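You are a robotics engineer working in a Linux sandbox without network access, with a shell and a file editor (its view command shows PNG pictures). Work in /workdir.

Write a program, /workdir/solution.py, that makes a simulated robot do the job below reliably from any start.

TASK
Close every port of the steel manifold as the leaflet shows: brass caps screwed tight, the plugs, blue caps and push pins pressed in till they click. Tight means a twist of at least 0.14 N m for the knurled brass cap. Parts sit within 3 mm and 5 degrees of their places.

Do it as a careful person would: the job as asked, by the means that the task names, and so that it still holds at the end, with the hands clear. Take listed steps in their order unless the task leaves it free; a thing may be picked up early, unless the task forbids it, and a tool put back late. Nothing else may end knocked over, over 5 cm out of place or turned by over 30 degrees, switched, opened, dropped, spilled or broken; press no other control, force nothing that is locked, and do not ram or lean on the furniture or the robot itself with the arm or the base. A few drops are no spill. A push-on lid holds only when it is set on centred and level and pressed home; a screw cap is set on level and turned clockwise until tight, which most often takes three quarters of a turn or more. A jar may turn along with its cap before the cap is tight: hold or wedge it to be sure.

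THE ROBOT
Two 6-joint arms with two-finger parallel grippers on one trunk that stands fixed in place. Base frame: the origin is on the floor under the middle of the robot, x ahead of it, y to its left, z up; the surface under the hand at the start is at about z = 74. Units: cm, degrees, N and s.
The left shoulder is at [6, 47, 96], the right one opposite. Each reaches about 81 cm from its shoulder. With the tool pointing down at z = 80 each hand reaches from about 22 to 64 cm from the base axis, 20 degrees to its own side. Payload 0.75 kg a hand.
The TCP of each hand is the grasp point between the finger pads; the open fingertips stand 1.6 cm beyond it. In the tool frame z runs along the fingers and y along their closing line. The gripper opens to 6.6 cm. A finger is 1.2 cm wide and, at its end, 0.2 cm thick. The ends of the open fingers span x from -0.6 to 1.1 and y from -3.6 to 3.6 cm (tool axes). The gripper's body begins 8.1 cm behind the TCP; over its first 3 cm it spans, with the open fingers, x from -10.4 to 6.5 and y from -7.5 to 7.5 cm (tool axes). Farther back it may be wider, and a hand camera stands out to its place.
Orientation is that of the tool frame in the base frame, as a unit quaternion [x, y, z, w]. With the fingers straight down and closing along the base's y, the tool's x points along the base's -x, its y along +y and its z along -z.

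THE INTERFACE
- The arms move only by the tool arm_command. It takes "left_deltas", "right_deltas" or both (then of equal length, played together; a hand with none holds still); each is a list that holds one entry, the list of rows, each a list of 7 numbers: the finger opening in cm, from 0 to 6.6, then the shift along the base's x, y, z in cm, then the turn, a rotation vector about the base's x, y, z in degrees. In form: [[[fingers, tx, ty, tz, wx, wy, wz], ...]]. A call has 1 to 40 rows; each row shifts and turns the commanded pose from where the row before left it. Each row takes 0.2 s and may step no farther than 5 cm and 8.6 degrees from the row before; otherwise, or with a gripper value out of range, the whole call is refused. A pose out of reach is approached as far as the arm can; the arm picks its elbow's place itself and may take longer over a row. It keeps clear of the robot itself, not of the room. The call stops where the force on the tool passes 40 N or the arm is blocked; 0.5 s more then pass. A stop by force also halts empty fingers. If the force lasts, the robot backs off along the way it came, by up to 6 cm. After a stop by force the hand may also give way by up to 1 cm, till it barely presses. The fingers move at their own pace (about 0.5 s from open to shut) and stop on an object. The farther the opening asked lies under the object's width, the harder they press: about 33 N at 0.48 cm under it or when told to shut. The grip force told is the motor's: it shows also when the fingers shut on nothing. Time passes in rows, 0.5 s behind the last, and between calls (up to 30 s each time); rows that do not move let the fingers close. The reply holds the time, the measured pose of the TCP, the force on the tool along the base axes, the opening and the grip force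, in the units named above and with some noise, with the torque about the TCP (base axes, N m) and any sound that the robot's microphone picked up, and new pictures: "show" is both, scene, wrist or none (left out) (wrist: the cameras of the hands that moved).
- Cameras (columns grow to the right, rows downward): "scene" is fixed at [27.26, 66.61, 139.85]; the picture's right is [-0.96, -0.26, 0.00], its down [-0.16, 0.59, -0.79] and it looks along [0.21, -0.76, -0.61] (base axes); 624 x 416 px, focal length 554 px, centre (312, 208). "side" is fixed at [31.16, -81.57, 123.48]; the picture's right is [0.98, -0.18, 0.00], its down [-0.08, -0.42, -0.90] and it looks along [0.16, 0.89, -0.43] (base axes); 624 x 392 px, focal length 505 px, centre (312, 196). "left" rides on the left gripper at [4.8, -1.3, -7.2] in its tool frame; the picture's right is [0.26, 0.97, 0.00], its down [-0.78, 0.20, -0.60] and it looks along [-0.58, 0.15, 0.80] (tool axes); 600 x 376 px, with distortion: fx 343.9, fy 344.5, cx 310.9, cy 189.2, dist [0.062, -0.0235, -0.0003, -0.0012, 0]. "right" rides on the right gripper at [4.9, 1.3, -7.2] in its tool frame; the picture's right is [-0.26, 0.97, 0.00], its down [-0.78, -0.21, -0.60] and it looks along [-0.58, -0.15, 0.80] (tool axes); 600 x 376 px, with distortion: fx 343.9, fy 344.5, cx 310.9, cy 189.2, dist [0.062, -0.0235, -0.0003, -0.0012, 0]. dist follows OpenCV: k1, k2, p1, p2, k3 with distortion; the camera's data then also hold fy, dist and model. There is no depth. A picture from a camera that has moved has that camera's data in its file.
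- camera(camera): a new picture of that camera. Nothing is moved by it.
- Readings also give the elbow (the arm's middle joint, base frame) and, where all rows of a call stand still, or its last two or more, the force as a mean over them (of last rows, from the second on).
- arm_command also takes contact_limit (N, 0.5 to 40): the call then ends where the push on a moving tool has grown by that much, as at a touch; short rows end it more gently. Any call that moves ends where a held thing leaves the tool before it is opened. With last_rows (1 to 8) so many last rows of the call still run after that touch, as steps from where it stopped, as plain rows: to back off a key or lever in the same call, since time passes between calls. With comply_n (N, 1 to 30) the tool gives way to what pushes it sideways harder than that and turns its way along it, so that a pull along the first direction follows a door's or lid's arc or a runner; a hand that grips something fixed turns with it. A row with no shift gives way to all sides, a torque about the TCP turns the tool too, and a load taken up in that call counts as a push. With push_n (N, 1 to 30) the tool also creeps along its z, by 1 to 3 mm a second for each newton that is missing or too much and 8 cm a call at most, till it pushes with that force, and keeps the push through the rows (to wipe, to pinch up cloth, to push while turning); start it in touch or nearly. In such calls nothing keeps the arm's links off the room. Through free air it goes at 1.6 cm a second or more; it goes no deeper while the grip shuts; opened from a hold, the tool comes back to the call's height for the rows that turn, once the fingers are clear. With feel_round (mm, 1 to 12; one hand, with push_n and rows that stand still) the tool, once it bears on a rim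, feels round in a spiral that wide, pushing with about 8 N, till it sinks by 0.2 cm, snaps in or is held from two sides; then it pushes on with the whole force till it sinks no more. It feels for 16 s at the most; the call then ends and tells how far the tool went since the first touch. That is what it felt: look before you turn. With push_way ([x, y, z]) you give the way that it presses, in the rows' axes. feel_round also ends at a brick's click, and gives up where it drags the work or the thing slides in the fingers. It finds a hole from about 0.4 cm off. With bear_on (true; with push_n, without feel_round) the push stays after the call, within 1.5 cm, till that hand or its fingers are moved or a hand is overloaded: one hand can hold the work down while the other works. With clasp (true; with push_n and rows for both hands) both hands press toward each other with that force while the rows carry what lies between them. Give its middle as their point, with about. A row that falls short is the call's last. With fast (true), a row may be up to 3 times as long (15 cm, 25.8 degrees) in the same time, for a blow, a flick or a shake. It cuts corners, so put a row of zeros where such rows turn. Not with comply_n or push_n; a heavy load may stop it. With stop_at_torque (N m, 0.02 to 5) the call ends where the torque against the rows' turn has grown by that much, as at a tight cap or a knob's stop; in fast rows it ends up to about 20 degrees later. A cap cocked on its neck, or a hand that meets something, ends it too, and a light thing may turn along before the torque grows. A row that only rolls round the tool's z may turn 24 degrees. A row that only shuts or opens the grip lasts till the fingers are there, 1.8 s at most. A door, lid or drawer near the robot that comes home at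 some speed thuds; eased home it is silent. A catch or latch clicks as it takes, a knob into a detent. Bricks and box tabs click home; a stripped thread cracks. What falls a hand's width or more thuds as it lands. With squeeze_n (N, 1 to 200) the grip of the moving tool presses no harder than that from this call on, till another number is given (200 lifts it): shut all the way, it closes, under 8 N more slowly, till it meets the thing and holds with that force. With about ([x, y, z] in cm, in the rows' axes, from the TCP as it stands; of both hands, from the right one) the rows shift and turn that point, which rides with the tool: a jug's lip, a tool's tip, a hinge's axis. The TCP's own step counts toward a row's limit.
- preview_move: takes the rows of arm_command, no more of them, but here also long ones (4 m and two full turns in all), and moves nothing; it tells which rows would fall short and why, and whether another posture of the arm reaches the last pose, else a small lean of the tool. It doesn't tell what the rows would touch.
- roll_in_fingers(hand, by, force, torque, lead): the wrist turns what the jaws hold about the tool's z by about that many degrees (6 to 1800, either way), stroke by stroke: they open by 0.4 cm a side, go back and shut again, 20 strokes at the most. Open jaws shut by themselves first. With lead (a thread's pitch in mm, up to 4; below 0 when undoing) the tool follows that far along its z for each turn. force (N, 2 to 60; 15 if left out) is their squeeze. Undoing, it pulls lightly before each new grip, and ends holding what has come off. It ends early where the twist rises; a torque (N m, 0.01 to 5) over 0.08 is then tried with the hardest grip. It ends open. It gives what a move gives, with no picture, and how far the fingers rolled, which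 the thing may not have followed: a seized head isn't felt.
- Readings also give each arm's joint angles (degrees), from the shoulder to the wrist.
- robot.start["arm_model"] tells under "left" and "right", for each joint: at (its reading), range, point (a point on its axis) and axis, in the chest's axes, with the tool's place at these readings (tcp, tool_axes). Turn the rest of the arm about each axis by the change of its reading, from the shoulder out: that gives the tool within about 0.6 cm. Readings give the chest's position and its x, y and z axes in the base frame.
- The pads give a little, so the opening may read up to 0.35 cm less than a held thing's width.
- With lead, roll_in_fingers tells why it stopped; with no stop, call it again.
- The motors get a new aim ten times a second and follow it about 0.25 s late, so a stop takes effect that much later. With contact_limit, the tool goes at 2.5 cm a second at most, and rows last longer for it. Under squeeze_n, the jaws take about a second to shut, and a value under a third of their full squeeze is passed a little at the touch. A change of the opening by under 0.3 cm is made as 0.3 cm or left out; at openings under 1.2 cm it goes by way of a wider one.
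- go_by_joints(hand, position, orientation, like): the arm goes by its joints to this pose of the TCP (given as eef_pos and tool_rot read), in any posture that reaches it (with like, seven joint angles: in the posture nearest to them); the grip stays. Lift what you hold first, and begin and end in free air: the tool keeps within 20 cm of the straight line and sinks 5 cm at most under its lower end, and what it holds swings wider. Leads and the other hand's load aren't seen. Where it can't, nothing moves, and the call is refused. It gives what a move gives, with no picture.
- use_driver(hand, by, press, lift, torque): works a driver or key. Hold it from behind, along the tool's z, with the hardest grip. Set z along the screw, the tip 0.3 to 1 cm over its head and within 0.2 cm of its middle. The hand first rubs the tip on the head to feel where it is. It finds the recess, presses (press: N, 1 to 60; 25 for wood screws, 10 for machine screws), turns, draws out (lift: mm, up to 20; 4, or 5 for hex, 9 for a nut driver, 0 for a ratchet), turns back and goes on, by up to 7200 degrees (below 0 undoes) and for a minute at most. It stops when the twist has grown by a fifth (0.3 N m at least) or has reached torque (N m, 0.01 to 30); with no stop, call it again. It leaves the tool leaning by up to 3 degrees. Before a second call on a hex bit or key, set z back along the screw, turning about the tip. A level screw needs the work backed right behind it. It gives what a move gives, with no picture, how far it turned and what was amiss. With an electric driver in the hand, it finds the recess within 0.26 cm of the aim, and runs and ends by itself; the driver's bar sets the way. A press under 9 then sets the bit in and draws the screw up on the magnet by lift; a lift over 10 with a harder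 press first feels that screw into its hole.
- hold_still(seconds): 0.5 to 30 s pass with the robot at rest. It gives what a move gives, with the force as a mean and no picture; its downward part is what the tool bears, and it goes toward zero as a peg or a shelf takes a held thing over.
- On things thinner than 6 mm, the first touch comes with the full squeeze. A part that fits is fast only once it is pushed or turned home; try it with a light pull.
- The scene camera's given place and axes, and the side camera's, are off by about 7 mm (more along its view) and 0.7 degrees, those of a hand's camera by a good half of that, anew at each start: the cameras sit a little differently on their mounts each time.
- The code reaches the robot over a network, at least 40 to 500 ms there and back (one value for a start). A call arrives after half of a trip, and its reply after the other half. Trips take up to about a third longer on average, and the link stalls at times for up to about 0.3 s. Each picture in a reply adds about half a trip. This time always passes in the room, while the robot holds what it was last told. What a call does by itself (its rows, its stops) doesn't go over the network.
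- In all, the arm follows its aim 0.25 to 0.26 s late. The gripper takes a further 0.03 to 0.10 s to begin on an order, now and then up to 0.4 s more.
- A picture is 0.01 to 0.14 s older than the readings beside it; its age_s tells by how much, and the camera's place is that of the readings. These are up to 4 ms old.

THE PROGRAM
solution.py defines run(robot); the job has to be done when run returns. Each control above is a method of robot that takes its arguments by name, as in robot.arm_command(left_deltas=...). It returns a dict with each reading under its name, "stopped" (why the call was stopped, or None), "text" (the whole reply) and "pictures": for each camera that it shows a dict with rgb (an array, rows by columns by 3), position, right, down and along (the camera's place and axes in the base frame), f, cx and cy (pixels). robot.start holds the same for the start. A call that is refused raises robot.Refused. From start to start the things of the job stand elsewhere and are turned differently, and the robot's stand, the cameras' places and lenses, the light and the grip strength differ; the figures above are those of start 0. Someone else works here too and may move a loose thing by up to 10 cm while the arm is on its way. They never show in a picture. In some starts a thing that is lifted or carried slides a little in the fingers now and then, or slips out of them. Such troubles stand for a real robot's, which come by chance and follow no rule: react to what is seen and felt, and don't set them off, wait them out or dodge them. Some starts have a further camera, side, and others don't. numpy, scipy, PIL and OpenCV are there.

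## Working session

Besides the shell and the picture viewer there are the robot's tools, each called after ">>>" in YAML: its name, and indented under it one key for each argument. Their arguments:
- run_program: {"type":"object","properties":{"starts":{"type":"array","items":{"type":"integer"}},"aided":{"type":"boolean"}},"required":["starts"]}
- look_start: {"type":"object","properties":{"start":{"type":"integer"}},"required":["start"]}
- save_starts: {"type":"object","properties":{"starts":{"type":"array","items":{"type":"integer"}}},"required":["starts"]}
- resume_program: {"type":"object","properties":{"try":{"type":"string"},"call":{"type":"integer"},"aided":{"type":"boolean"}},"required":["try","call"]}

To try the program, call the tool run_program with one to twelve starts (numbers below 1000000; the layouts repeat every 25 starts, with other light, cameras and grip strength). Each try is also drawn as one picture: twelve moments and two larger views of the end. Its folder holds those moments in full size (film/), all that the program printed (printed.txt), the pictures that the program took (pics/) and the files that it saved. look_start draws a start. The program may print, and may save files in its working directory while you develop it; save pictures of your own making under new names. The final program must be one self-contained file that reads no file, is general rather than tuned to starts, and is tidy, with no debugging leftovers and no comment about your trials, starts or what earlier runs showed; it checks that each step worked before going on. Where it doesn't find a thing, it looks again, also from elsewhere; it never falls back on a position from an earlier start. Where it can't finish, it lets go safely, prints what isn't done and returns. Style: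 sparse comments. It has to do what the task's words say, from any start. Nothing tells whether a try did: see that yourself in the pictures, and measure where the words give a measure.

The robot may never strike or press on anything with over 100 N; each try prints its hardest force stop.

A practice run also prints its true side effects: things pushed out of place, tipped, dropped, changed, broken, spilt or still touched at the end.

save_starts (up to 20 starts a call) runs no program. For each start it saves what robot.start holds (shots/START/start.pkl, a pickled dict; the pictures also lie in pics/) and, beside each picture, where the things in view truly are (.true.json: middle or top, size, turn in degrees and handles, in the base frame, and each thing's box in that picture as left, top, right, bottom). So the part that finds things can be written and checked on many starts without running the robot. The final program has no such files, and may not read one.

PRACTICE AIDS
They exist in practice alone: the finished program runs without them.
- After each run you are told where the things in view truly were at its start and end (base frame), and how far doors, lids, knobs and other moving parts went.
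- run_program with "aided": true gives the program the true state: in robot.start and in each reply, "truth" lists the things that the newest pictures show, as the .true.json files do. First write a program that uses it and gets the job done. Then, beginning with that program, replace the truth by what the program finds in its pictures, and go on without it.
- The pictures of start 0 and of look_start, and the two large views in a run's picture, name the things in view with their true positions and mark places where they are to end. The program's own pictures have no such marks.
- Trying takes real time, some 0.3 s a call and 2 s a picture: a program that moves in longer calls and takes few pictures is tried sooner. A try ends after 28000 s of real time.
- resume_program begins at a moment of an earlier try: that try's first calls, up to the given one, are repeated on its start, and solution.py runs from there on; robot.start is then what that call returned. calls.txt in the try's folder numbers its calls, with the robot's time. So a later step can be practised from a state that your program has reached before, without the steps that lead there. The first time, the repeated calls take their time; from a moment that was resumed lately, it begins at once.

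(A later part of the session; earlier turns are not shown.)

```bash
cd /workdir; cat dev/p5.py
```

```text
# ---------------------------------------------------------------- the job

# For the left arm, mirrored for the right: (place from the manifold's middle, tilt, swing).
CALIBRATION_POSES = (((-12, 8, 15), 0, 0), ((-8, 4, 13), 15, 0), ((-6, 2, 10), 15, 20), ((-3, 3, 7), 22, 0),
                     ((-4, 10, 8), 32, -10), ((-3, 3, 6), 40, -15))
# For the left arm, mirrored for the right: (place, heading, tilt).
SURVEY_POSES = (((44, 32, 100), -5, -10), ((50, 20, 99), -35, -5), ((28, 18, 100), -25, -5), ((26, 7, 100), -15, -5),
                ((26, 34, 100), -10, -5))
SURVEY_SHIFTS = ((0, 0, 0), (6, -5, -3), (1, 7, 2))
PARKED = (32, 40, 100)
# Aims round a port: away from the shoulder, and sideways.
SEARCH = ((0, 0), (-0.2, 0), (0.2, 0), (0, 0.2), (0, -0.2), (-0.45, 0), (0.45, 0))
# The open fingers' way back round a cap: (share of the swing, lift).
BACKSTROKE = ((-1, 0.5), (-0.5, 0.8), (0, 1), (0.5, 1), (1.1, 1))
PITCH = 0.21
TIGHT = 0.15
ATTEMPTS = 16


class Job:
    def __init__(self, robot):
        self.robot = robot
        self.calibration = Calibration()
        self.arms = [Arm(robot, hand, self.calibration) for hand in HANDS]
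        self.bench = Bench(self.calibration, self.arms)
        self.borrowed = None

    # ------------------------------------------------------------ getting about

    def travel(self, arm, p, R):
        """Takes the tool to a pose, over whatever stands in the way, with the other arm parked."""
        for other in self.arms:
            if other is not arm:
                self.park(other)
        self.fly(arm, p, R)

    def park(self, arm):
        p = vec(*PARKED) * arm.mirror
        if norm(arm.pose()[0] - p) > 5:
            self.fly(arm, p, lean(arm.chain.way_to(p), 0))

    def fly(self, arm, p, R):
        bench, start = self.bench, arm.pose()
        unknown = bench.table + (7.5 if COVER in bench.lost else 2.6)
        obstacles = Obstacles(unknown, bench.slab() + bench.fittings() + bench.others())
        load = arm.held.bodies() if arm.held else []
        points = np.concatenate([gripper_points(arm.hand, round(arm.width, 1))] + load)
        for level in np.arange(min(start[0][2], p[2]), 112, 1.0):
            ends = [(vec(*t[:2], max(t[2], level)), turned) for t, turned in (start, (p, R))]
            a, b = (arm.chain.joints(*end) for end in ends)
            poses = [arm.chain.pose(q) for q in np.linspace(a, b, int(np.abs(b - a).max() / 4) + 2)]
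            if all(obstacles.room(points, *pose).min() > 1.2 for pose in poses):
                break
        if ends[0][0][2] > start[0][2] + 0.2:
            arm.move(ends[0], step=1.5)
        arm.move(*poses[1:], step=4.0)
        if ends[1][0][2] > p[2] + 0.2:
            arm.move((p, R), step=1.5)

    # ------------------------------------------------------------ looking

    def find_manifold(self):
        views = [View(picture) for picture in self.robot.start["pictures"].values()]
        _, middle, yaw, _ = search_manifold(views, vec(50, 0, 74 + THICKNESS), 19, range(-30, 31, 5), cell=0.5)
        self.calibration.x[:4] = np.r_[middle, yaw]
        for arm in self.arms:
            TAG[0] = 'calibrate'
            arm.grip(6.6)
            if not any(self.calibrate(arm, vec(*shift)) for shift in ((0, 0, 0), (-4, 4, 3), (-4, -6, 3))):
                raise Trouble(f"the {arm.hand} camera does not find the manifold")
            for view in self.survey(arm):
                self.bench.note(view)
        say(1, 'manifold', self.calibration.x[:4])

    def calibrate(self, arm, shift):
        """Looks at the manifold from several sides, to learn where the arm truly is."""
        calibration, seen = self.calibration, 0
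        for place, tilt, swing in CALIBRATION_POSES:
            t, M = calibration.manifold()
            p = t + (place + shift) * arm.mirror
            R = lean(arm.chain.way_to(p) + swing * arm.mirror[1], tilt)
            p -= unit(p - arm.chain.shoulder) * max(arm.chain.wrist_distance(p, R) - 58, 0)
            self.travel(arm, p, R)
            if not seen and not arm.find_mount():
                continue
            view, guesses = arm.look(), [None]
            if not seen:
                _, middle, yaw, scale = search_manifold([view], t, 9, calibration.x[3] + np.arange(-12, 13, 2),
                                                        (0.9, 0.95, 1, 1.05, 1.1))
                middle = view.t + (middle - view.t) / scale
                guesses = [np.r_[M.T @ (middle - t) + (x, y, 0), 0, 0, yaw - calibration.x[3]]
                           for x in (0, -1, 1) for y in (0, -1, 1)]
            seen += calibration.observe(arm, view.behind(self.bench.fittings()) if seen else view,
                                        (14, 10, 6, 4, 3, 2), guesses, 0.68)
        return seen >= 4

    def look_from(self, arm, pose):
        arm.opening = 6.6
        self.travel(arm, *pose)
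        return arm.look()

    def survey(self, arm, shift=(0, 0, 0)):
        """Yields views of one side of the bench."""
        for place, way, tilt in SURVEY_POSES:
            TAG[0] = 'survey'
            yield self.look_from(arm, ((vec(*place) + shift) * arm.mirror, lean(way * arm.mirror[1], tilt)))

    def look_at(self, arms, point, *wishes):
        """A view of a place on the bench, or None if no arm can take one."""
        TAG[0] = 'inspect'
        target = next((part for part in self.bench.loose if norm(part.middle - point) < 0.1), None)
        obstacles = self.bench.obstacles(target)
        for arm in arms:
            for _, pose in sights(arm, point, obstacles, *wishes):
                return self.look_from(arm, pose)
        return None

    def inspect(self, arm, part):
        """Gives a standing part as a fresh look shows it, if it is still there."""
        bench, view = self.bench, self.look_at([arm], part.middle)
        if view:
            bench.note(view)
        part = next((new for new in bench.loose if new.kind is part.kind and norm(new.t - part.t) < 1.2), None)
        if part and view and part.kind is PIN:
            seen, fit = fit_part(bench.clear_view(view, part), part, (0.5, 0.5, 0.02), (0.01,) * 3, (8, 5, 3, 2))
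            say(1, 'pin', fit.hits, fit.share, fit.x[:3], true(arm, seen))
            if fit.share > 0.6:
                part.t = seen.t
        return part

    def examine(self, arms, kind, point):
        """Looks at a stray from three sides; gives it as a part of that kind, and how well that fits."""
        bench, looks = self.bench, []
        for tilt, offset in ((-10, 0), (15, -50), (15, 50), (0, -25), (0, 25)):
            view = self.look_at(arms, point, tilt, offset, 20) if len(looks) < 3 else None
            near = [stray for stray in bench.strays(view, kind) if norm(stray[0] - point) < 5] if view else []
            if near:
                point, *look = max(near, key=lambda stray: stray[2].sum())
                looks.append(look)
        if len(looks) < 2:
            return None, 0.0
        part, score = pose_of(kind, looks, bench.floors())
        say(1, 'examined', kind.name, len(looks), score, part.t, part.tilt, heading(part.R[:, 2]), true(arms[0], part))
        return part, score

    def search(self, kind, point=None, shift=(0, 0, 0)):
        """Looks for a part that is not known: round a point, if one is given, then all over the bench."""
        bench, tried, best = self.bench, [], (None, 0.5)

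        def by_reach(place):
            return sorted(self.arms, key=lambda arm: norm(place - arm.chain.shoulder))

        def views():
            for wishes in () if point is None else ((-10, 0, 28), (0, -45, 32), (0, 45, 32)):
                yield self.look_at(by_reach(point), point, *wishes)
            for arm in self.arms if point is None else by_reach(point):
                yield from self.survey(arm, shift)

        for view in filter(None, views()):
            known = sum(part.kind is kind for part in bench.loose)
            bench.note(view)
            if sum(part.kind is kind for part in bench.loose) > known:
                return
            for place in [stray[0] for stray in bench.strays(view, kind) if bench.lacks(kind)]:
                if best[1] < 0.7 and all(norm(place - other) > 2.5 for other in tried):
                    tried.append(place)
                    best = max(best, self.examine(by_reach(place), kind, place), key=lambda pair: pair[1])
            if best[1] >= 0.7:
                break
        if best[0]:
            say(0, 'found', best[1], best[0].t.round(), round(best[0].tilt))
            bench.loose[best[0]] = best[1]
            bench.lost.discard(kind)

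    def watch(self, arm, port=None):
        """Looks where the held part sits in the fingers and, near a port, where the manifold is."""
        self.feel(arm)
        view, (p, R) = arm.look(), arm.pose()
        askew = 0.3 + 25 * abs(arm.grasp.R[1, 2])
        for leeway, reaches in ((1, (6, 4, 3, 2)), (2.5, (20, 12, 6, 3, 2))):
            seen, fit = fit_part(view, arm.held.carried(p, R), leeway * vec(0.15, 0.03, 0.15),
                                 leeway * vec(askew, 4, askew), reaches, R)
            if fit.share > 0.6 and fit.hits > 20:
                arm.held = seen.within(p, R)
                break
        say(1, 'held', leeway, fit.hits, fit.share, fit.x, 'at', seen.t, true(arm, seen))
        if port:
            view = view.behind(self.bench.fittings() + arm.held.carried(p, R).bodies())
            self.calibration.observe(arm, view, (6, 4, 3, 2))

    @staticmethod
    def feel(arm):
        if not arm.holds():
            raise Trouble(f"the {arm.held.kind.name} does not sit in the fingers")

    # ------------------------------------------------------------ handling

    @staticmethod
    def stance(arm, held, part, obstacles, opening, swing=0.0):
        R = best_stance(arm, held, part, obstacles, opening, swing, 0.02)[1]
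        if R is None:
            raise Trouble(f"the {arm.hand} arm has no room for the {part.kind.name}")
        return R

    def pick(self, arm, grasp, part, insist):
        """Takes a part up, guided by its outline; insist grips even where the outline does not fit."""
        bench, kind = self.bench, part.kind
        TAG[0] = 'pick ' + kind.name
        seen, leeway = Part(kind, part.t, self.stance(arm, grasp, part, bench.obstacles(part), grasp.opening)), 0.5
        arm.opening, yaw = grasp.opening, 10 if kind.oblong or 5 < part.tilt < 175 else 0.01
        slant = 0.25 if np.ptp(kind.points @ part.R[2]) > 3.5 else 1.0
        self.travel(arm, *arm.above(*tool_for(grasp, seen.t, seen.R), 5, slant))
        for height in (3.2, 1.7, 0.7, 0):
            arm.sink(*tool_for(grasp, seen.t, seen.R), [height], slant)
            view = bench.clear_view(arm.look(), part)
            if height > 2 and not view.shows(view.project(seen.bodies()[-1])).all():
                continue
            shift, twist = (leeway, leeway, 0.06 if part.tilt < 5 else 0.005), (0.01, 0.01, yaw * leeway)
            new, fit = fit_part(view, Part(kind, (*seen.t[:2], part.t[2]), seen.R), shift, twist,
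                                (20, 12, 6, 3, 2) if leeway > 0.3 else (8, 5, 3, 2))
            say(1, 'sink', height, fit.hits, fit.share, fit.x, 'at', new.t, true(arm, new))
            if fit.share > (0.5 if leeway > 0.3 else 0.4) and fit.hits >= 15:
                seen, leeway = new, leeway / 2.5
            elif height < 2 and not insist and (leeway > 0.3 or fit.share < 0.2):
                raise Trouble(f"the {kind.name} is no longer where it was")
        arm.held, arm.grasp = pinched(seen.within(*arm.pose()), grasp.pivot), grasp
        arm.shut()
        say(1, 'gripped', arm.width, 'off', arm.held.t - grasp.t, turn_of(arm.held.R @ grasp.R.T))
        if not arm.holds():
            arm.held = None
            arm.grip(grasp.opening)
            raise Trouble(f"the fingers missed the {kind.name}")
        bench.forget(part)
        p, R = arm.pose()
        arm.move((p + 3 * UP, R), step=0.6)
        self.watch(arm)

    def descend(self, arm, place, R, heights, port=None):
        """Takes the held part down to where place() says, as the pictures correct it."""
        for height in heights:
            arm.sink(*tool_for(arm.held, place(), R), [height])
            self.watch(arm, port)
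        arm.sink(*tool_for(arm.held, place(), R), [0])

    @staticmethod
    def let_go(arm):
        """Opens the fingers and lifts them off."""
        arm.held = None
        arm.grip(min(arm.width + 1.1, 6.6))
        p, R = arm.pose()
        arm.move((p + 2.2 * UP, R), step=0.5)

    def set_down(self, arm, there):
        """Sets the held part down and looks how it has come to rest."""
        bench, kind, obstacles = self.bench, there.kind, self.bench.obstacles()
        TAG[0] = 'set down'
        for rise in (0, 0.2, 0.4, 0.8, 1.6):
            spot = there.t + rise * UP
            R = best_stance(arm, arm.held, Part(kind, spot, there.R), obstacles, arm.grasp.width + 1, 0, 0.02)[1]
            if R is not None:
                break
        else:
            raise Trouble(f"the {arm.hand} arm has no room to set the {kind.name} down")
        self.travel(arm, *arm.above(*tool_for(arm.held, spot, R), 4.4))
        self.descend(arm, lambda: spot, R, (2.5, 1, 0.4))
        arm.move(tool_for(arm.held, spot - 0.1 * UP, R), still=2)
        self.let_go(arm)
        if isinstance(arm.grasp, Clasp) or there.tilt > 5:
            bench.lost.add(kind)
        self.search(kind, there.middle)

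    def gap(self, arm, port):
        """How far the held part is from its seat."""
        return arm.held.carried(*arm.pose()).t - self.bench.seat(port).t

    def lower(self, arm, port, R, offset):
        """Lowers the held part toward its seat, till it meets resistance."""
        seat, bottom = self.bench.seat(port).t + offset, 0.5 * (port.kind is BRASS)
        for level in np.linspace(port.depth, bottom, int((port.depth - bottom) / 0.36) + 2)[1:]:
            arm.move(tool_for(arm.held, seat + level * UP, R), still=2)
            say(1, 'lower', level, self.gap(arm, port), arm.sounds)
            if self.gap(arm, port)[2] > level + 0.3:
                break

    def press(self, arm, port, R, offset, forces):
        """Presses ever harder, till the part clicks."""
        p, tool = tool_for(arm.held, self.bench.seat(port).t + offset, R)
        for force in forces:
            if "snap" not in arm.sounds:
                arm.follow([(vec(*p[:2], arm.pose()[0][2] - 0.05), tool)], load=-force * UP, still=3)
                say(1, 'press', force, self.gap(arm, port), arm.sounds, arm.stopped)
                self.feel(arm)
                if arm.stopped:
                    break

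    def enter(self, arm, port, R):
        """Feels for the port round the aim, till the part has sunk onto or into it."""
        bench, kind = self.bench, port.kind
        outward = rz(arm.chain.way_to(bench.seat(port).t))
        self.travel(arm, *arm.above(*tool_for(arm.held, bench.seat(port).t + port.depth * UP, R), 4.4))
        for k, (ahead, aside) in enumerate(SEARCH):
            offset = outward @ vec(ahead, aside, 0)
            self.descend(arm, lambda: bench.seat(port).t + offset + port.depth * UP, R,
                         (1.1, 0.4) if k else (3.2, 2, 1, 0.4), port)
            say(1, 'entry', self.gap(arm, port))
            arm.sounds = ""
            self.lower(arm, port, R, offset)
            self.press(arm, port, R, offset, (2, 5, 8) if kind in (RED, YELLOW) else (2, 5))
            if self.gap(arm, port)[2] < max(port.depth - 0.38, 0.22):
                return
            say(int(k > 0), 'missed', port.name, self.gap(arm, port))
            arm.ease(1.8)
        raise Trouble(f"the {kind.name} does not find its port")

    def screw(self, arm, port, R):
        """Turns the cap home in strokes that swing the leaning tool round its axis; tells whether it took."""
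        seat, grasp, swing, twists, frictions = self.bench.seat(port).t, arm.held, port.swing, [], []
        height = float(np.clip(self.gap(arm, port)[2] - 0.1, 0.4, 0.7))

        def pose(angle, lift=0.0):
            return tool_for(grasp, seat + max(height + lift, 0) * UP, rz(angle) @ R)

        for stroke in range(20):
            if stroke:
                arm.held = None
                arm.grip(BRASS.width + 1.2)
                if stroke > 6:
                    frictions.append(arm.twist(3))
                arm.move(*[pose(swing * share, lift) for share, lift in BACKSTROKE])
                arm.sink(*pose(swing), (0.4, 0))
                arm.shut()
                if abs(arm.width - BRASS.width) > 0.4:
                    raise Trouble("the brass cap has come off")
            arm.follow([pose(swing - angle, -PITCH * angle / 360) for angle in np.arange(5, 2 * swing + 1, 5)],
                       still=2, stop_at_torque=0.35)
            gap = grasp.carried(*arm.pose()).t - seat
            if not stroke and (gap[2] > port.depth - 0.35 or norm(gap[:2]) > 0.45):
                return False
            twists.append(0.35 if arm.stopped else arm.twist(8))
            height = max(height - PITCH * swing / 180, 0)
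            say(1, 'stroke', stroke, twists[-1], gap, arm.stopped)
            if stroke >= 13 and np.median(twists[-4:]) > np.median(twists[:8]) + 0.07:
                tightness = np.median(twists[-4:]) - np.median(frictions)
                say(1, 'twists', ' '.join(str(int(100 * t)) for t in twists), np.array(frictions))
                if tightness >= TIGHT:
                    print(f"The brass cap on {port.name} holds against {tightness:.2f} N m.")
                    return True
        say(0, 'NOT TIGHT', np.array(twists))
        self.bench.doubts.append(f"the brass cap on {port.name} was not felt to be tight")
        return True

    def seated(self, arm, port):
        """Looks whether the part that was let go sits in its place."""
        bench, seat = self.bench, self.bench.seat(port)
        for _ in range(2):
            view = arm.look().behind(bench.slab() + bench.fittings(port))
            seen, fit = fit_part(view, seat, (0.06, 0.06, 0.35), (1, 1, 1), (12, 6, 3, 2))
            say(1, 'SEATED', port.name, fit.hits, fit.share, fit.x[:3], true(arm, seen))
            if fit.share > 0.5 and norm(seen.t - seat.t) < 0.25:
                return True
            p, R = arm.pose()
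            arm.opening = 6.6
            arm.move((p + 2 * UP, R), step=1.0)
            self.calibration.observe(arm, arm.look().behind(bench.fittings() + seat.bodies()), (6, 4, 3, 2))
        return False

    def fit_into(self, arm, port):
        bench, kind = self.bench, port.kind
        TAG[0] = 'fit ' + port.name
        for attempt in range(3):
            R = self.stance(arm, arm.held, bench.seat(port), bench.obstacles(None, port), kind.width + 1, port.swing)
            self.enter(arm, port, rz(port.swing) @ R)
            if kind not in (BRASS, COVER):
                self.press(arm, port, R, np.zeros(3), range(8, 28 + 3 * attempt, 3))
            if kind is COVER or (self.screw(arm, port, R) if kind is BRASS else "snap" in arm.sounds):
                break
            say(0, 'again', port.name, self.gap(arm, port))
            arm.ease(2.5)
            self.watch(arm)
        else:
            raise Trouble(f"the {kind.name} does not go home")
        arm.ease(0.05)
        self.let_go(arm)
        if not self.seated(arm, port):
            if kind is COVER:
                raise Trouble("the cover does not lie flat")
            say(0, 'NOT SEATED', port.name)
            bench.doubts.append(f"the {kind.name} at {port.name} was not seen to sit in its place")
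        bench.closed.append(port)

    def recover(self, arm, part):
        """Frees the fingers after a mishap and looks where the part has got to."""
        bench, p = self.bench, arm.pose()[0]
        say(1, 'recover', arm.hand, p, arm.width)
        bench.forget(part)
        if arm.held and arm.width > 0.4:
            arm.ease(2.5)
            return self.set_down(arm, bench.rest_for(arm))
        arm.held = None
        arm.grip(min(arm.width + 1.1, 6.6) if arm.opening == 0 else arm.opening)
        arm.ease(3)
        bench.lost.add(part.kind)
        self.search(part.kind, vec(*p[:2], bench.floor_at(p) + 1))

    # ------------------------------------------------------------ the steps

    def look_again(self, kind, shift):
        """Looks afresh for the parts of a kind, when no move will do."""
        bench = self.bench
        fallen = [part for part in bench.loose if part.kind is kind and bench.fallen(part)]
        for part in fallen:
            bench.forget(part)
            bench.lost.add(kind)
            self.search(kind, part.middle, shift)
        if not fallen:
            self.search(HOLDER if kind is PIN and not bench.holder() else kind, None, shift)

    def persist(self, kind, planner, last_step):
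        """Carries out the planner's moves, mending what goes wrong, till the last step is done."""
        bench, shifts, mishap, misses = self.bench, list(SURVEY_SHIFTS), None, 0
        for _ in range(ATTEMPTS):
            try:
                if mishap:
                    self.recover(*mishap)
                plans, mishap = planner(), None
                if not plans:
                    say(0, 'no plan', kind.name, [(p.t, round(p.tilt)) for p in self.bench.loose if p.kind is kind])
                    if not shifts:
                        break
                    self.look_again(kind, shifts.pop(0))
                    continue
                _, arm, grasp, part, there = plans[min(misses ** 2 // 2, len(plans) - 1)]
                say(1, 'PLAN', kind.name, _, arm.hand, np.degrees(np.arccos(-grasp.R[2, 2])), grasp.R[1, 2], part.t, there and (there.t, there.tilt))
                part = part if bench.fallen(part) else self.inspect(arm, part)
                if part is None:
                    continue
                if part.kind is HOLDER and not self.borrowed:
                    self.borrowed = arm, grasp, part
                mishap, misses = (arm, part), misses + 1
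                self.pick(arm, grasp, part, misses > 2)
                misses = 0
                if there is None:
                    return last_step(arm)
                self.set_down(arm, there)
                mishap = None
            except Trouble as trouble:
                say(1, 'TROUBLE', str(trouble)[:100])
                print(f"Trying again, as {trouble}.")
        raise Trouble(f"no {kind.name} could be brought to its place")

    def close(self, port):
        self.persist(port.kind, lambda: self.bench.plans(port), lambda arm: self.fit_into(arm, port))

    def put_back(self):
        """Returns the pins' holder to where it stood, if it was moved."""
        if not self.borrowed:
            return
        arm, grasp, home = self.borrowed

        def planner():
            return [(0, arm, grasp, part, None) for part in self.bench.loose if part.kind is HOLDER]

        self.persist(HOLDER, planner, lambda arm: self.set_down(arm, home))
        self.borrowed = None

    def work(self):
        self.find_manifold()
        say(1, [(p.kind.name, p.t, round(s, 2)) for p, s in self.bench.loose.items()])
        for step in STEPS:
            for port in step:
                self.close(port)
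            self.put_back()

    def release(self, arm):
        """Leaves whatever is in the fingers on a free spot of the mat, by feel if not by sight."""
        if arm.held and arm.width > 0.4:
            with suppress(Trouble):
                arm.ease(2.5)
                self.set_down(arm, self.bench.rest_for(arm))
        if arm.held and arm.width > 0.4:
            part = arm.held.carried(*arm.pose())
            there = resting(part.kind, self.bench.spots(part.kind, None)[0], part.R)
            p, R = tool_for(arm.held, there.t, there.R)
            with suppress(Trouble):
                self.travel(arm, p + 4 * UP, R)
            arm.follow(arm.path([(p, R)], 0.5), contact_limit=20)
        if arm.opening == 0:
            self.let_go(arm)

    def leftovers(self):
        """What is not done."""
        bench = self.bench
        return [f"the {port.kind.name} at {port.name} is not in place" for port in PORTS if port not in bench.closed] \
            + ["the pin holder is not back in its place"] * bool(self.borrowed) + bench.doubts


def run(robot):
    job = Job(robot)
    releases, parkings = ([partial(action, arm) for arm in job.arms] for action in (job.release, job.park))
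    for stage in (job.work, *releases, job.put_back, *releases, *parkings):
        try:
            stage()
        except Exception as trouble:
            say(0, 'EXC', '' if isinstance(trouble, Trouble) else traceback.format_exc()[-600:])
            print(f"Stopped: {trouble}")
    leftovers = job.leftovers()
    print("Not done: " + "; ".join(leftovers) if leftovers else "Every port is closed.")
```

```bash
cd /workdir; cat dev/p4.py
```

```text
# ---------------------------------------------------------------- planning

NEAREST = 26.0
SHOULDER_LIMIT = 70.0


class Obstacles:
    """The table and upright prisms round the convex bodies on it."""

    def __init__(self, table, bodies):
        prisms = [(0, 0, 0, 1e3, 1e3, 0, table)]
        for body in bodies:
            plan = body[:, :2].astype(np.float32)
            (centre, radius), (middle, size, angle) = cv2.minEnclosingCircle(plan), cv2.minAreaRect(plan)
            if np.pi * radius ** 2 < size[0] * size[1]:
                prisms.append((*centre, 0, 0, 0, radius, body[:, 2].max()))
            else:
                prisms.append((*middle, np.radians(angle), size[0] / 2, size[1] / 2, 0, body[:, 2].max()))
        self.prisms = np.array(prisms, float)

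    def gaps(self, points):
        """The distance of each point (rows) from each prism (columns)."""
        x, y, angle, a, b, radius, top = self.prisms.T
        dx, dy, over = points[:, :1] - x, points[:, 1:2] - y, points[:, 2:] - top
        u = np.abs(dx * np.cos(angle) + dy * np.sin(angle)) - a
        v = np.abs(dy * np.cos(angle) - dx * np.sin(angle)) - b
        beside = np.hypot(u.clip(0), v.clip(0)) - radius
        return np.hypot(beside.clip(0), over.clip(0))

    def room(self, points, p, R):
        """The least gap to each prism of points on the tool; far from the fingertips a gap counts less."""
        placed = p + points @ R.T
        low = placed[:, 2] < self.prisms[:, 6].max() + 3
        doubt = 1 + 0.1 * np.linalg.norm(points[low] - vec(0, 0, 1.7), axis=1)
        return (self.gaps(placed[low]) / doubt[:, None]).min(0, initial=3.0)


class Grasp(Part):
    """An upright part in the tool's frame; a strong roll, for nooks, goes with narrower margins."""

    def __init__(self, kind, tilt, roll=0.0, back=0.0):
        nook = abs(roll) > 9
        self.width = self.least = kind.width
        self.opening = min(kind.width + (1.2 if nook else 1.9), 6.6)
        x, R = 0.27 + 0.4 * min(tilt / 45, 1), lean(0, tilt, roll)
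        height = kind.low - 0.2 * nook + (0.75 - x) * np.sin(np.radians(tilt)) + self.opening / 2 * abs(R[2, 1])
        super().__init__(kind, vec(x, 0, 1.74) - R.T @ vec(-back, 0, height), R.T)
        self.pivot = kind.height - 0.4
        self.cost = ((tilt - 10) / 9 if kind is BRASS else tilt / 45) ** 2 + 0.1 * back ** 2 + abs(roll) / 3


class Clasp(Part):
    """A fallen part in the tool's frame, with its waist between the fingertips; R is the tool's turn in its frame."""

    def __init__(self, kind, R, back=0.0):
        depth = 1.55 if kind in (COVER, PIN) else 1.38
        super().__init__(kind, vec(0.25, 0, depth) - R.T @ vec(back, 0, kind.waist), R.T)
        self.square = abs(R[1, 1]) > 0.999
        self.width = kind.girth if self.square else np.ptp(kind.points @ R[:, 1])
        self.least = self.width if self.square else 0.8
        self.opening, self.pivot = min(self.width + (1.6 if self.square else 1.1), 6.6), kind.waist
        self.cost = 0.1 * abs(back) + 5 * abs(R[2, 1]) * (abs(R[1, 1]) + kind.oblong * abs(R[0, 1]))


@lru_cache(maxsize=None)
def grasps(kind, *rolls):
    backs = (-0.5, 1.2, kind.points[:, 0].max() - 0.95) if kind.oblong else (0.0,)
    return [Grasp(kind, tilt, roll, back) for roll in rolls for back in backs for tilt in range(8, 53, 4)]


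def pinched(held, pivot):
    """A part in the tool's frame as the closing pads centre it and square it up."""
    axis = held.R[:, 2]
    R = held.R if held.kind.oblong else turn(np.degrees(np.cross(axis, unit(axis * (1, 0, 1))))) @ held.R
    return Part(held.kind, (held.t + pivot * axis) * (1, 0, 1) - pivot * R[:, 2], R)


def tool_for(held, t, R):
    """The tool's pose that gives the held part the pose (t, R)."""
    tool = R @ held.R.T
    return t - tool @ held.t, tool


def strain(arm, p, R):
    """How awkward a pose is for the arm."""
    if R[2, 2] > -0.5:
        return np.inf
    q = arm.chain.joints(p, R)
    if not 14 < q[4] < 120 or abs(q[3]) > 100 or abs(q[5]) > 160 or q[2] < arm.chain.CRANK + 5 \
            or min(p[0], p[0] - arm.chain.hand * R[0, 2]) < NEAREST:
        return np.inf
    if q[1] > 58:
        read = arm.joints_for(p, R, 1)
        q[1:3] = read[1] + max(arm.calibration.joint_offsets(arm)[1], 0), read[2]
    spare, bend = SHOULDER_LIMIT - q[1], q[2] - arm.chain.CRANK
    if spare < 0.8 or bend < 16:
        return np.inf
    return 6 / spare + (30 / bend) ** 3 + (q[3] / 70) ** 2 + (12 / q[4]) ** 2 + (q[5] / 200) ** 2


def best_stance(arm, held, part, obstacles, opening, swing=0.0, least_room=0.12):
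    """The (cost, turn) that the tool best holds the part with, of the turns that leave it as it is."""
    if part.kind is HOLDER:
        # Always by the same end, so that it is never turned round.
        stances = [part.R @ rz(180 * (part.R[:, 0] @ (vec(1, -1, 0) * arm.mirror) < 0))]
    elif part.kind.oblong or 5 < part.tilt < 175:
        stances = [part.R, part.R @ rz(180)]
    else:
        ways = arm.chain.way_to(part.t) + (np.arange(-16, 17, 8) if swing else np.arange(-120, 121, 5))
        stances = [rz(way) @ ry(180 * (part.tilt > 90)) for way in ways]
    offsets = np.linspace(-swing, swing, 5) if swing else (0.0,)
    poses = [[tool_for(held, part.t, rz(offset) @ R) for offset in offsets] for R in stances]
    points, best = gripper_points(arm.hand, round(opening, 1)), (np.inf, None)
    for cost, k in sorted((max(strain(arm, *pose) for pose in sweep), k) for k, sweep in enumerate(poses)):
        if cost >= best[0]:
            break
        sweep = poses[k] + [arm.above(*poses[k][-1], height) for height in (1.5, 3, 4.5)]
        room = np.min([obstacles.room(points, *pose) for pose in sweep], 0)
        if room.min() > least_room:
            crowding = np.sum(0.12 / room ** 2 * (1 - room / 1.2).clip(0))
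            best = min(best, (cost + crowding, stances[k]), key=lambda option: option[0])
    return best


def stance_cost(*arguments):
    return best_stance(*arguments)[0]


def cheapest(options):
    """The possible ones of (cost, ...) options, by cost."""
    return sorted((option for option in options if option[0] < np.inf), key=lambda option: option[0])


def sights(arm, point, obstacles, best_tilt=-10, best_offset=0, distance=25.0):
    """The (cost, tool pose) that show a point in the hand camera, from farther off if need be."""
    options, points = [], gripper_points(arm.hand, 6.6)
    for tilt in range(-10, 41, 5):
        for offset in range(-60, 61, 15):
            R = lean(arm.chain.way_to(point) + offset, tilt)
            ray = R @ arm.mount[1][:, 2]
            p = point - distance * ray - R @ arm.mount[0]
            cost = strain(arm, p, R) + abs(tilt - best_tilt) / 12 + abs(offset - best_offset) / 40
            if cost < np.inf and obstacles.room(points, p, R).min() > 1.5:
                blocked = obstacles.gaps(point - np.arange(1.5, 12.0)[:, None] * ray)[:, 1:].min() < 0.3
                options.append((cost + 5 * blocked, (p, R)))
    if options or distance > 33:
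        return cheapest(options)
    return sights(arm, point, obstacles, best_tilt, best_offset, distance + 5)


class Bench:
    """What stands where: the manifold, its closed ports and the loose parts."""

    def __init__(self, calibration, arms):
        self.calibration, self.arms = calibration, arms
        self.loose, self.closed, self.lost, self.doubts = {}, [], set(), []

    @property
    def table(self):
        return self.calibration.x[2] - THICKNESS

    def seat(self, port):
        return port.seat.carried(*self.calibration.manifold())

    def slab(self, shrink=0.0):
        t, M = self.calibration.manifold()
        depth, length = HALF_DEPTH - shrink, HALF_LENGTH - shrink
        return [t + corners((-depth, depth), (-length, length), (-THICKNESS, -shrink)) @ M.T]

    def fittings(self, but=None):
        """The bodies that stand on the manifold."""
        t, M = self.calibration.manifold()
        bodies = [body for port in PORTS if port is not but
                  for body in (port.seat.bodies() + port.stud[:1] if port in self.closed else port.stud)]
        return [t + body @ M.T for body in bodies]

    def others(self, but=None):
        """The bodies of the loose parts."""
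        return [body for part in self.loose if part not in self.with_load(but) for body in part.bodies()]

    def with_load(self, part):
        """A part and the pins that it bears."""
        bears = part is not None and part.kind is HOLDER
        return [part] + [pin for pin in self.loose if bears and any(self.same(pin, place) for place in pins_in(part))]

    def lacks(self, kind):
        """Whether fewer parts of a kind are known than there have to be."""
        wanted = sum(port.kind is kind and port not in self.closed for port in PORTS) + (kind is HOLDER)
        return sum(part.kind is kind for part in self.loose) < wanted

    def holder(self):
        return next((part for part in self.loose if part.kind is HOLDER), None)

    def forget(self, part):
        for gone in self.with_load(part):
            self.loose.pop(gone, None)

    def over_manifold(self, point):
        t, M = self.calibration.manifold()
        return bool(np.all(np.abs((point - t) @ M)[:2] < (HALF_DEPTH + 1, HALF_LENGTH + 1)))

    def floor_at(self, point):
        return self.table + THICKNESS * self.over_manifold(point)

    def floors(self):
        """The levels that a part can come to rest on."""
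        table, top = self.table, self.table + THICKNESS
        return [table, table + COVER.height, table + HOLDER.height, top, top + PLATE[2], top + COVER.height]

    def obstacles(self, part=None, port=None):
        return Obstacles(self.table, self.slab() + self.fittings(port) + self.others(part))

    def clear_view(self, view, part):
        """The view with all but one part as screens, a pin's holder lowered so as not to hide the head's rim."""
        others = [body - 0.3 * (part.kind is PIN) * UP for body in self.others(part)]
        return view.behind(self.slab() + self.fittings() + others)

    def fallen(self, part):
        """Whether a part is not simply standing on the mat or in the holder."""
        return part.tilt > 5 or part.t[2] > self.table + HOLDER.height * (part.kind is PIN) + 0.6

    def note(self, view):
        """Brings the standing parts up to date with a picture."""
        fallen = [part for part in self.loose if self.fallen(part)]
        whole_view = view.behind(self.fittings() + [body for part in fallen for body in part.bodies()])
        view = whole_view.behind(self.slab(0.15))
        masks, all_masks = colour_masks(view)[0], colour_masks(whole_view)[0]

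        def sound(part):
            shape = view.silhouette([view.local(body) for body in part.bodies()])
            before_slab = part.kind not in (PIN, COVER) and (all_masks[part.kind] & view.hidden)[shape].mean() > 0.15
            return self.in_bounds(part.t) and not before_slab and not any(self.same(part, other) for other in fallen)

        found = [(part, score) for part, score in detect(view, self.table) if sound(part)]
        for old in [part for part in self.loose if part not in fallen]:
            whole = view.silhouette([view.local(body) for body in old.bodies()[old.kind is PIN:]])
            shape, bare = whole & ~view.hidden, masks["mat"] | masks[HOLDER] & (old.kind is PIN)
            if not any(self.same(old, part) for part, _ in found) and norm(old.t - view.t) < 42 \
                    and view.shows(view.project(old.middle), 12) and (shape & bare).sum() > 0.45 * whole.sum():
                say(1, 'gone', old.kind.name, old.t)
                del self.loose[old]
        for part, score in found:
            twins = [old for old in self.loose if self.same(old, part)]
            if score > 0.72 and (twins or part.kind is PIN or part.kind not in self.lost) \
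                    and all(score > self.loose[old] - 0.05 or norm(old.t - part.t) > 0.8 for old in twins):
                for old in twins:
                    del self.loose[old]
                self.loose[part] = score

    def strays(self, view, kind):
        """The (place, view, blob) of what has a kind's colour and size, and is no part that is known."""
        alike = [part for part in list(self.loose) + [self.seat(port) for port in self.closed]
                 if part.kind is kind or {part.kind, kind} == {BRASS, YELLOW}]
        alike += pins_in(self.holder()) if kind is PIN and self.holder() else []
        studs = self.fittings(VALVE_FACE) if kind is PIN else []
        view = view.behind([body for part in alike for body in part.bodies()] + studs)
        slab = view.local(self.slab()[0])
        top, block = view.silhouette([slab[1::2]], 2), view.silhouette([slab], 2)
        ground = block | view.silhouette([view.local(body) for body in self.others()])
        if kind in (PIN, COVER):
            view.hidden = view.hidden | block & ~top
        for blob in patches(view, kind, top, ground):
            place = view.on_level(middle_of(blob), self.table + THICKNESS + kind.waist)[0]
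            on_top = self.over_manifold(place) and (blob & ground).sum() > 0.15 * blob.sum()
            if not on_top:
                place = view.on_level(middle_of(blob), self.table + kind.waist)[0]
            size = np.sqrt(blob.sum()) * norm(place - view.t) / view.focal[0] / kind.radius
            if 0.7 < size < 3.4 and self.in_bounds(place):
                nearer = [body for body in self.fittings() + self.others()
                          if norm(body.mean(0)[:2] - view.t[:2]) < norm(place[:2] - view.t[:2]) - 1.5]
                if not on_top and not view.behind(self.slab()).sees(view.local([place]))[0]:
                    nearer += self.slab()
                seen = view.behind(nearer)
                seen.hidden = seen.hidden & ~blob
                yield place, seen, blob

    @staticmethod
    def same(a, b):
        overlap = norm(a.middle - b.middle) < 0.45 * (a.kind.width + b.kind.width) + 0.6
        return overlap and (a.kind is PIN) == (b.kind is PIN)

    def in_bounds(self, t):
        reach = min(norm(t - arm.chain.shoulder) for arm in self.arms)
        return reach < 86 and t[0] > 22 and abs(t[1] - self.calibration.x[1]) < 46

    def ways_in(self, port):
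        """The (cost, arm, grasp) with which a part can be set into a port."""
        kind, seat, obstacles = port.kind, self.seat(port), self.obstacles(None, port)
        rolls = (-7, -4, 0, 4, 7) if kind is COVER else (0,)
        return cheapest((grasp.cost + stance_cost(arm, grasp, seat, obstacles, grasp.width + 1, port.swing), arm, grasp)
                        for arm in self.arms for grasp in grasps(kind, *rolls))

    def ways_up(self, part):
        """The (cost, arm, grasp) with which a loose part can be taken up; the tight ways only where no other works."""
        kind, obstacles = part.kind, self.obstacles(part)
        if part.tilt > 5:
            backs = (-2.4, 0, 2.4) if kind.oblong else (0,)
            square = [Clasp(kind, lean(0, tilt), back) for tilt in range(-180, 180, 5) for back in backs]
            skew = [Clasp(kind, part.R.T @ lean(way, tilt, roll))
                    for way in range(0, 360, 10) for tilt in range(0, 51, 10) for roll in (-15, 0, 15)]
            tiers = (square, 0.1), (square, 0.02), ([clasp for clasp in skew if clasp.width < 5.8], 0.05)
        elif kind.oblong:
            tiers = (grasps(kind, 0), 0.12), (grasps(kind, -7, 7), 0.05)
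        else:
            tiers = ((grasps(kind, 0), 0.12), (grasps(kind, -18, -10, 10, 18), 0.12),
                     (grasps(kind, -25, -18, 18, 25), 0.02))
        for choice, room in tiers:
            ways = cheapest((grasp.cost + stance_cost(arm, grasp, part, obstacles, grasp.opening, 0, room), arm, grasp)
                            for arm in self.arms for grasp in choice)
            if ways:
                return ways
        return []

    def spots(self, kind, part):
        """Free places on the mat, the handiest first."""
        t = self.calibration.manifold()[0]
        grid = np.array([(x, y, self.table) for x in np.arange(33, 58, 2.0) for y in np.arange(-30, 31, 2.0)])
        gaps = self.obstacles(part).gaps(grid)[:, 1:].min(1) - kind.radius
        cost = np.linalg.norm(grid[:, :2] - vec(t[0] - 15, t[1] / 2), axis=1) / 10 + 8 / gaps.clip(0.1)
        return [grid[k] for k in np.argsort(cost) if gaps[k] > 2.0]

    def rest_for(self, arm):
        """A free place for the part that an arm holds: upright if it is nearly so, else as it is held."""
        seen, obstacles = arm.held.carried(*arm.pose()), self.obstacles()
        spots = self.spots(seen.kind, None)[:24:4]
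        for R in [np.eye(3)] * (seen.tilt < 20) + [seen.R]:
            places = [resting(seen.kind, spot, rz(yaw) @ R) for spot in spots for yaw in range(0, 360, 30)]
            raised = [there.carried(1.6 * UP, np.eye(3)) for there in places]
            options = cheapest((stance_cost(arm, arm.held, over, obstacles, arm.width + 1), there)
                               for over, there in zip(raised, places))
            if options:
                return options[0][1]
        raise Trouble(f"there is no place for the {seen.kind.name}")

    def plans(self, port):
        """The next moves toward closing a port, best first: (cost, arm, grasp, part, where to set it down or None)."""
        kind, plans = port.kind, []
        parts = [part for part in self.loose if part.kind is kind]
        astray = [part for part in parts if (part.tilt > 100 if kind is PIN else self.fallen(part))]
        for part in astray:
            plans = plans or self.turnings(part)
        if plans:
            return plans
        endings, parts = self.ways_in(port)[:12], [part for part in parts if part not in astray]
        for part in parts:
            obstacles = self.obstacles(part)
            plans += [(cost + stance_cost(arm, grasp, part, obstacles, grasp.opening), arm, grasp, part, None)
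                      for cost, arm, grasp in endings]
        if endings and min([plan[0] for plan in plans], default=np.inf) > endings[0][0] + (12 if kind is PIN else 4):
            if kind is PIN:
                parts = [part for part in parts if self.fallen(part)] \
                    + [part for part in self.loose if len(self.with_load(part)) > 1]
            plans += [plan for part in parts for plan in self.relays(part, endings[:12 if part.kind is PIN else 2])]
        return cheapest(plans)

    def relays(self, part, endings):
        """Plans that first carry a part to where one of the endings can take it, or its pins, up."""
        kind, obstacles, plans, starts = part.kind, self.obstacles(part), [], self.ways_up(part)[:3]
        turns = [rz(yaw) @ part.R for yaw in {COVER: range(0, 180, 15), PIN: range(0, 360, 20)}.get(kind, (0,))]
        for spot in self.spots(kind, part)[:150 if starts else 0]:
            for there in (resting(kind, spot, R) for R in turns):
                rest = max(min(cost + stance_cost(arm, grasp, wanted, obstacles, grasp.opening)
                               for cost, arm, grasp in endings)
                           for wanted in (pins_in(there) if kind is HOLDER else [there]))
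                if rest < np.inf:
                    plans += [(3 + rest + cost + stance_cost(arm, grasp, there, obstacles, grasp.width + 1) / 2,
                               arm, grasp, part, there) for cost, arm, grasp in starts]
            good_spots = {tuple(plan[4].middle.round(1)) for plan in plans if plan[0] < np.inf}
            if len(good_spots) >= (25 if kind is COVER else 8):
                break
        return plans

    def turnings(self, part):
        """Plans that lay a fallen part on a free spot, turned as far toward upright as one grasp allows."""
        kind, obstacles, starts = part.kind, self.obstacles(part), self.ways_up(part)[:60]
        spots, shorts = self.spots(kind, part)[:16:4], (0, 10, 20) if kind in (BRASS, BLUE) else (0, 8)
        goals = [[(rest + short, (short / 8) ** 2) for short in shorts] for rest in kind.rests if rest < part.tilt - 30]
        if not all(grasp.least == grasp.width for _, _, grasp in starts):
            goals = []

        def onward(there):
            clasp = Clasp(kind, lean(0, there.tilt - 45))
            costs = [stance_cost(arm, clasp, there, obstacles, clasp.opening) for arm in self.arms]
            return min(20, *costs) if there.tilt > 30 else 0

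        for goal in goals + [[(part.tilt * (part.tilt > 40), 0)]]:
            plans = []
            for (tilt, extra), spot in product(goal, spots):
                for yaw in range(0, 360, 20) if tilt % 180 or kind.oblong else (0,):
                    there = resting(kind, spot, rz(yaw) @ ry(tilt))
                    later = extra + onward(there) / 2
                    plans += [(later + cost + stance_cost(arm, grasp, there, obstacles, grasp.width + 1),
                               arm, grasp, part, there) for cost, arm, grasp in starts]
            if cheapest(plans):
                return cheapest(plans)
        return []
```

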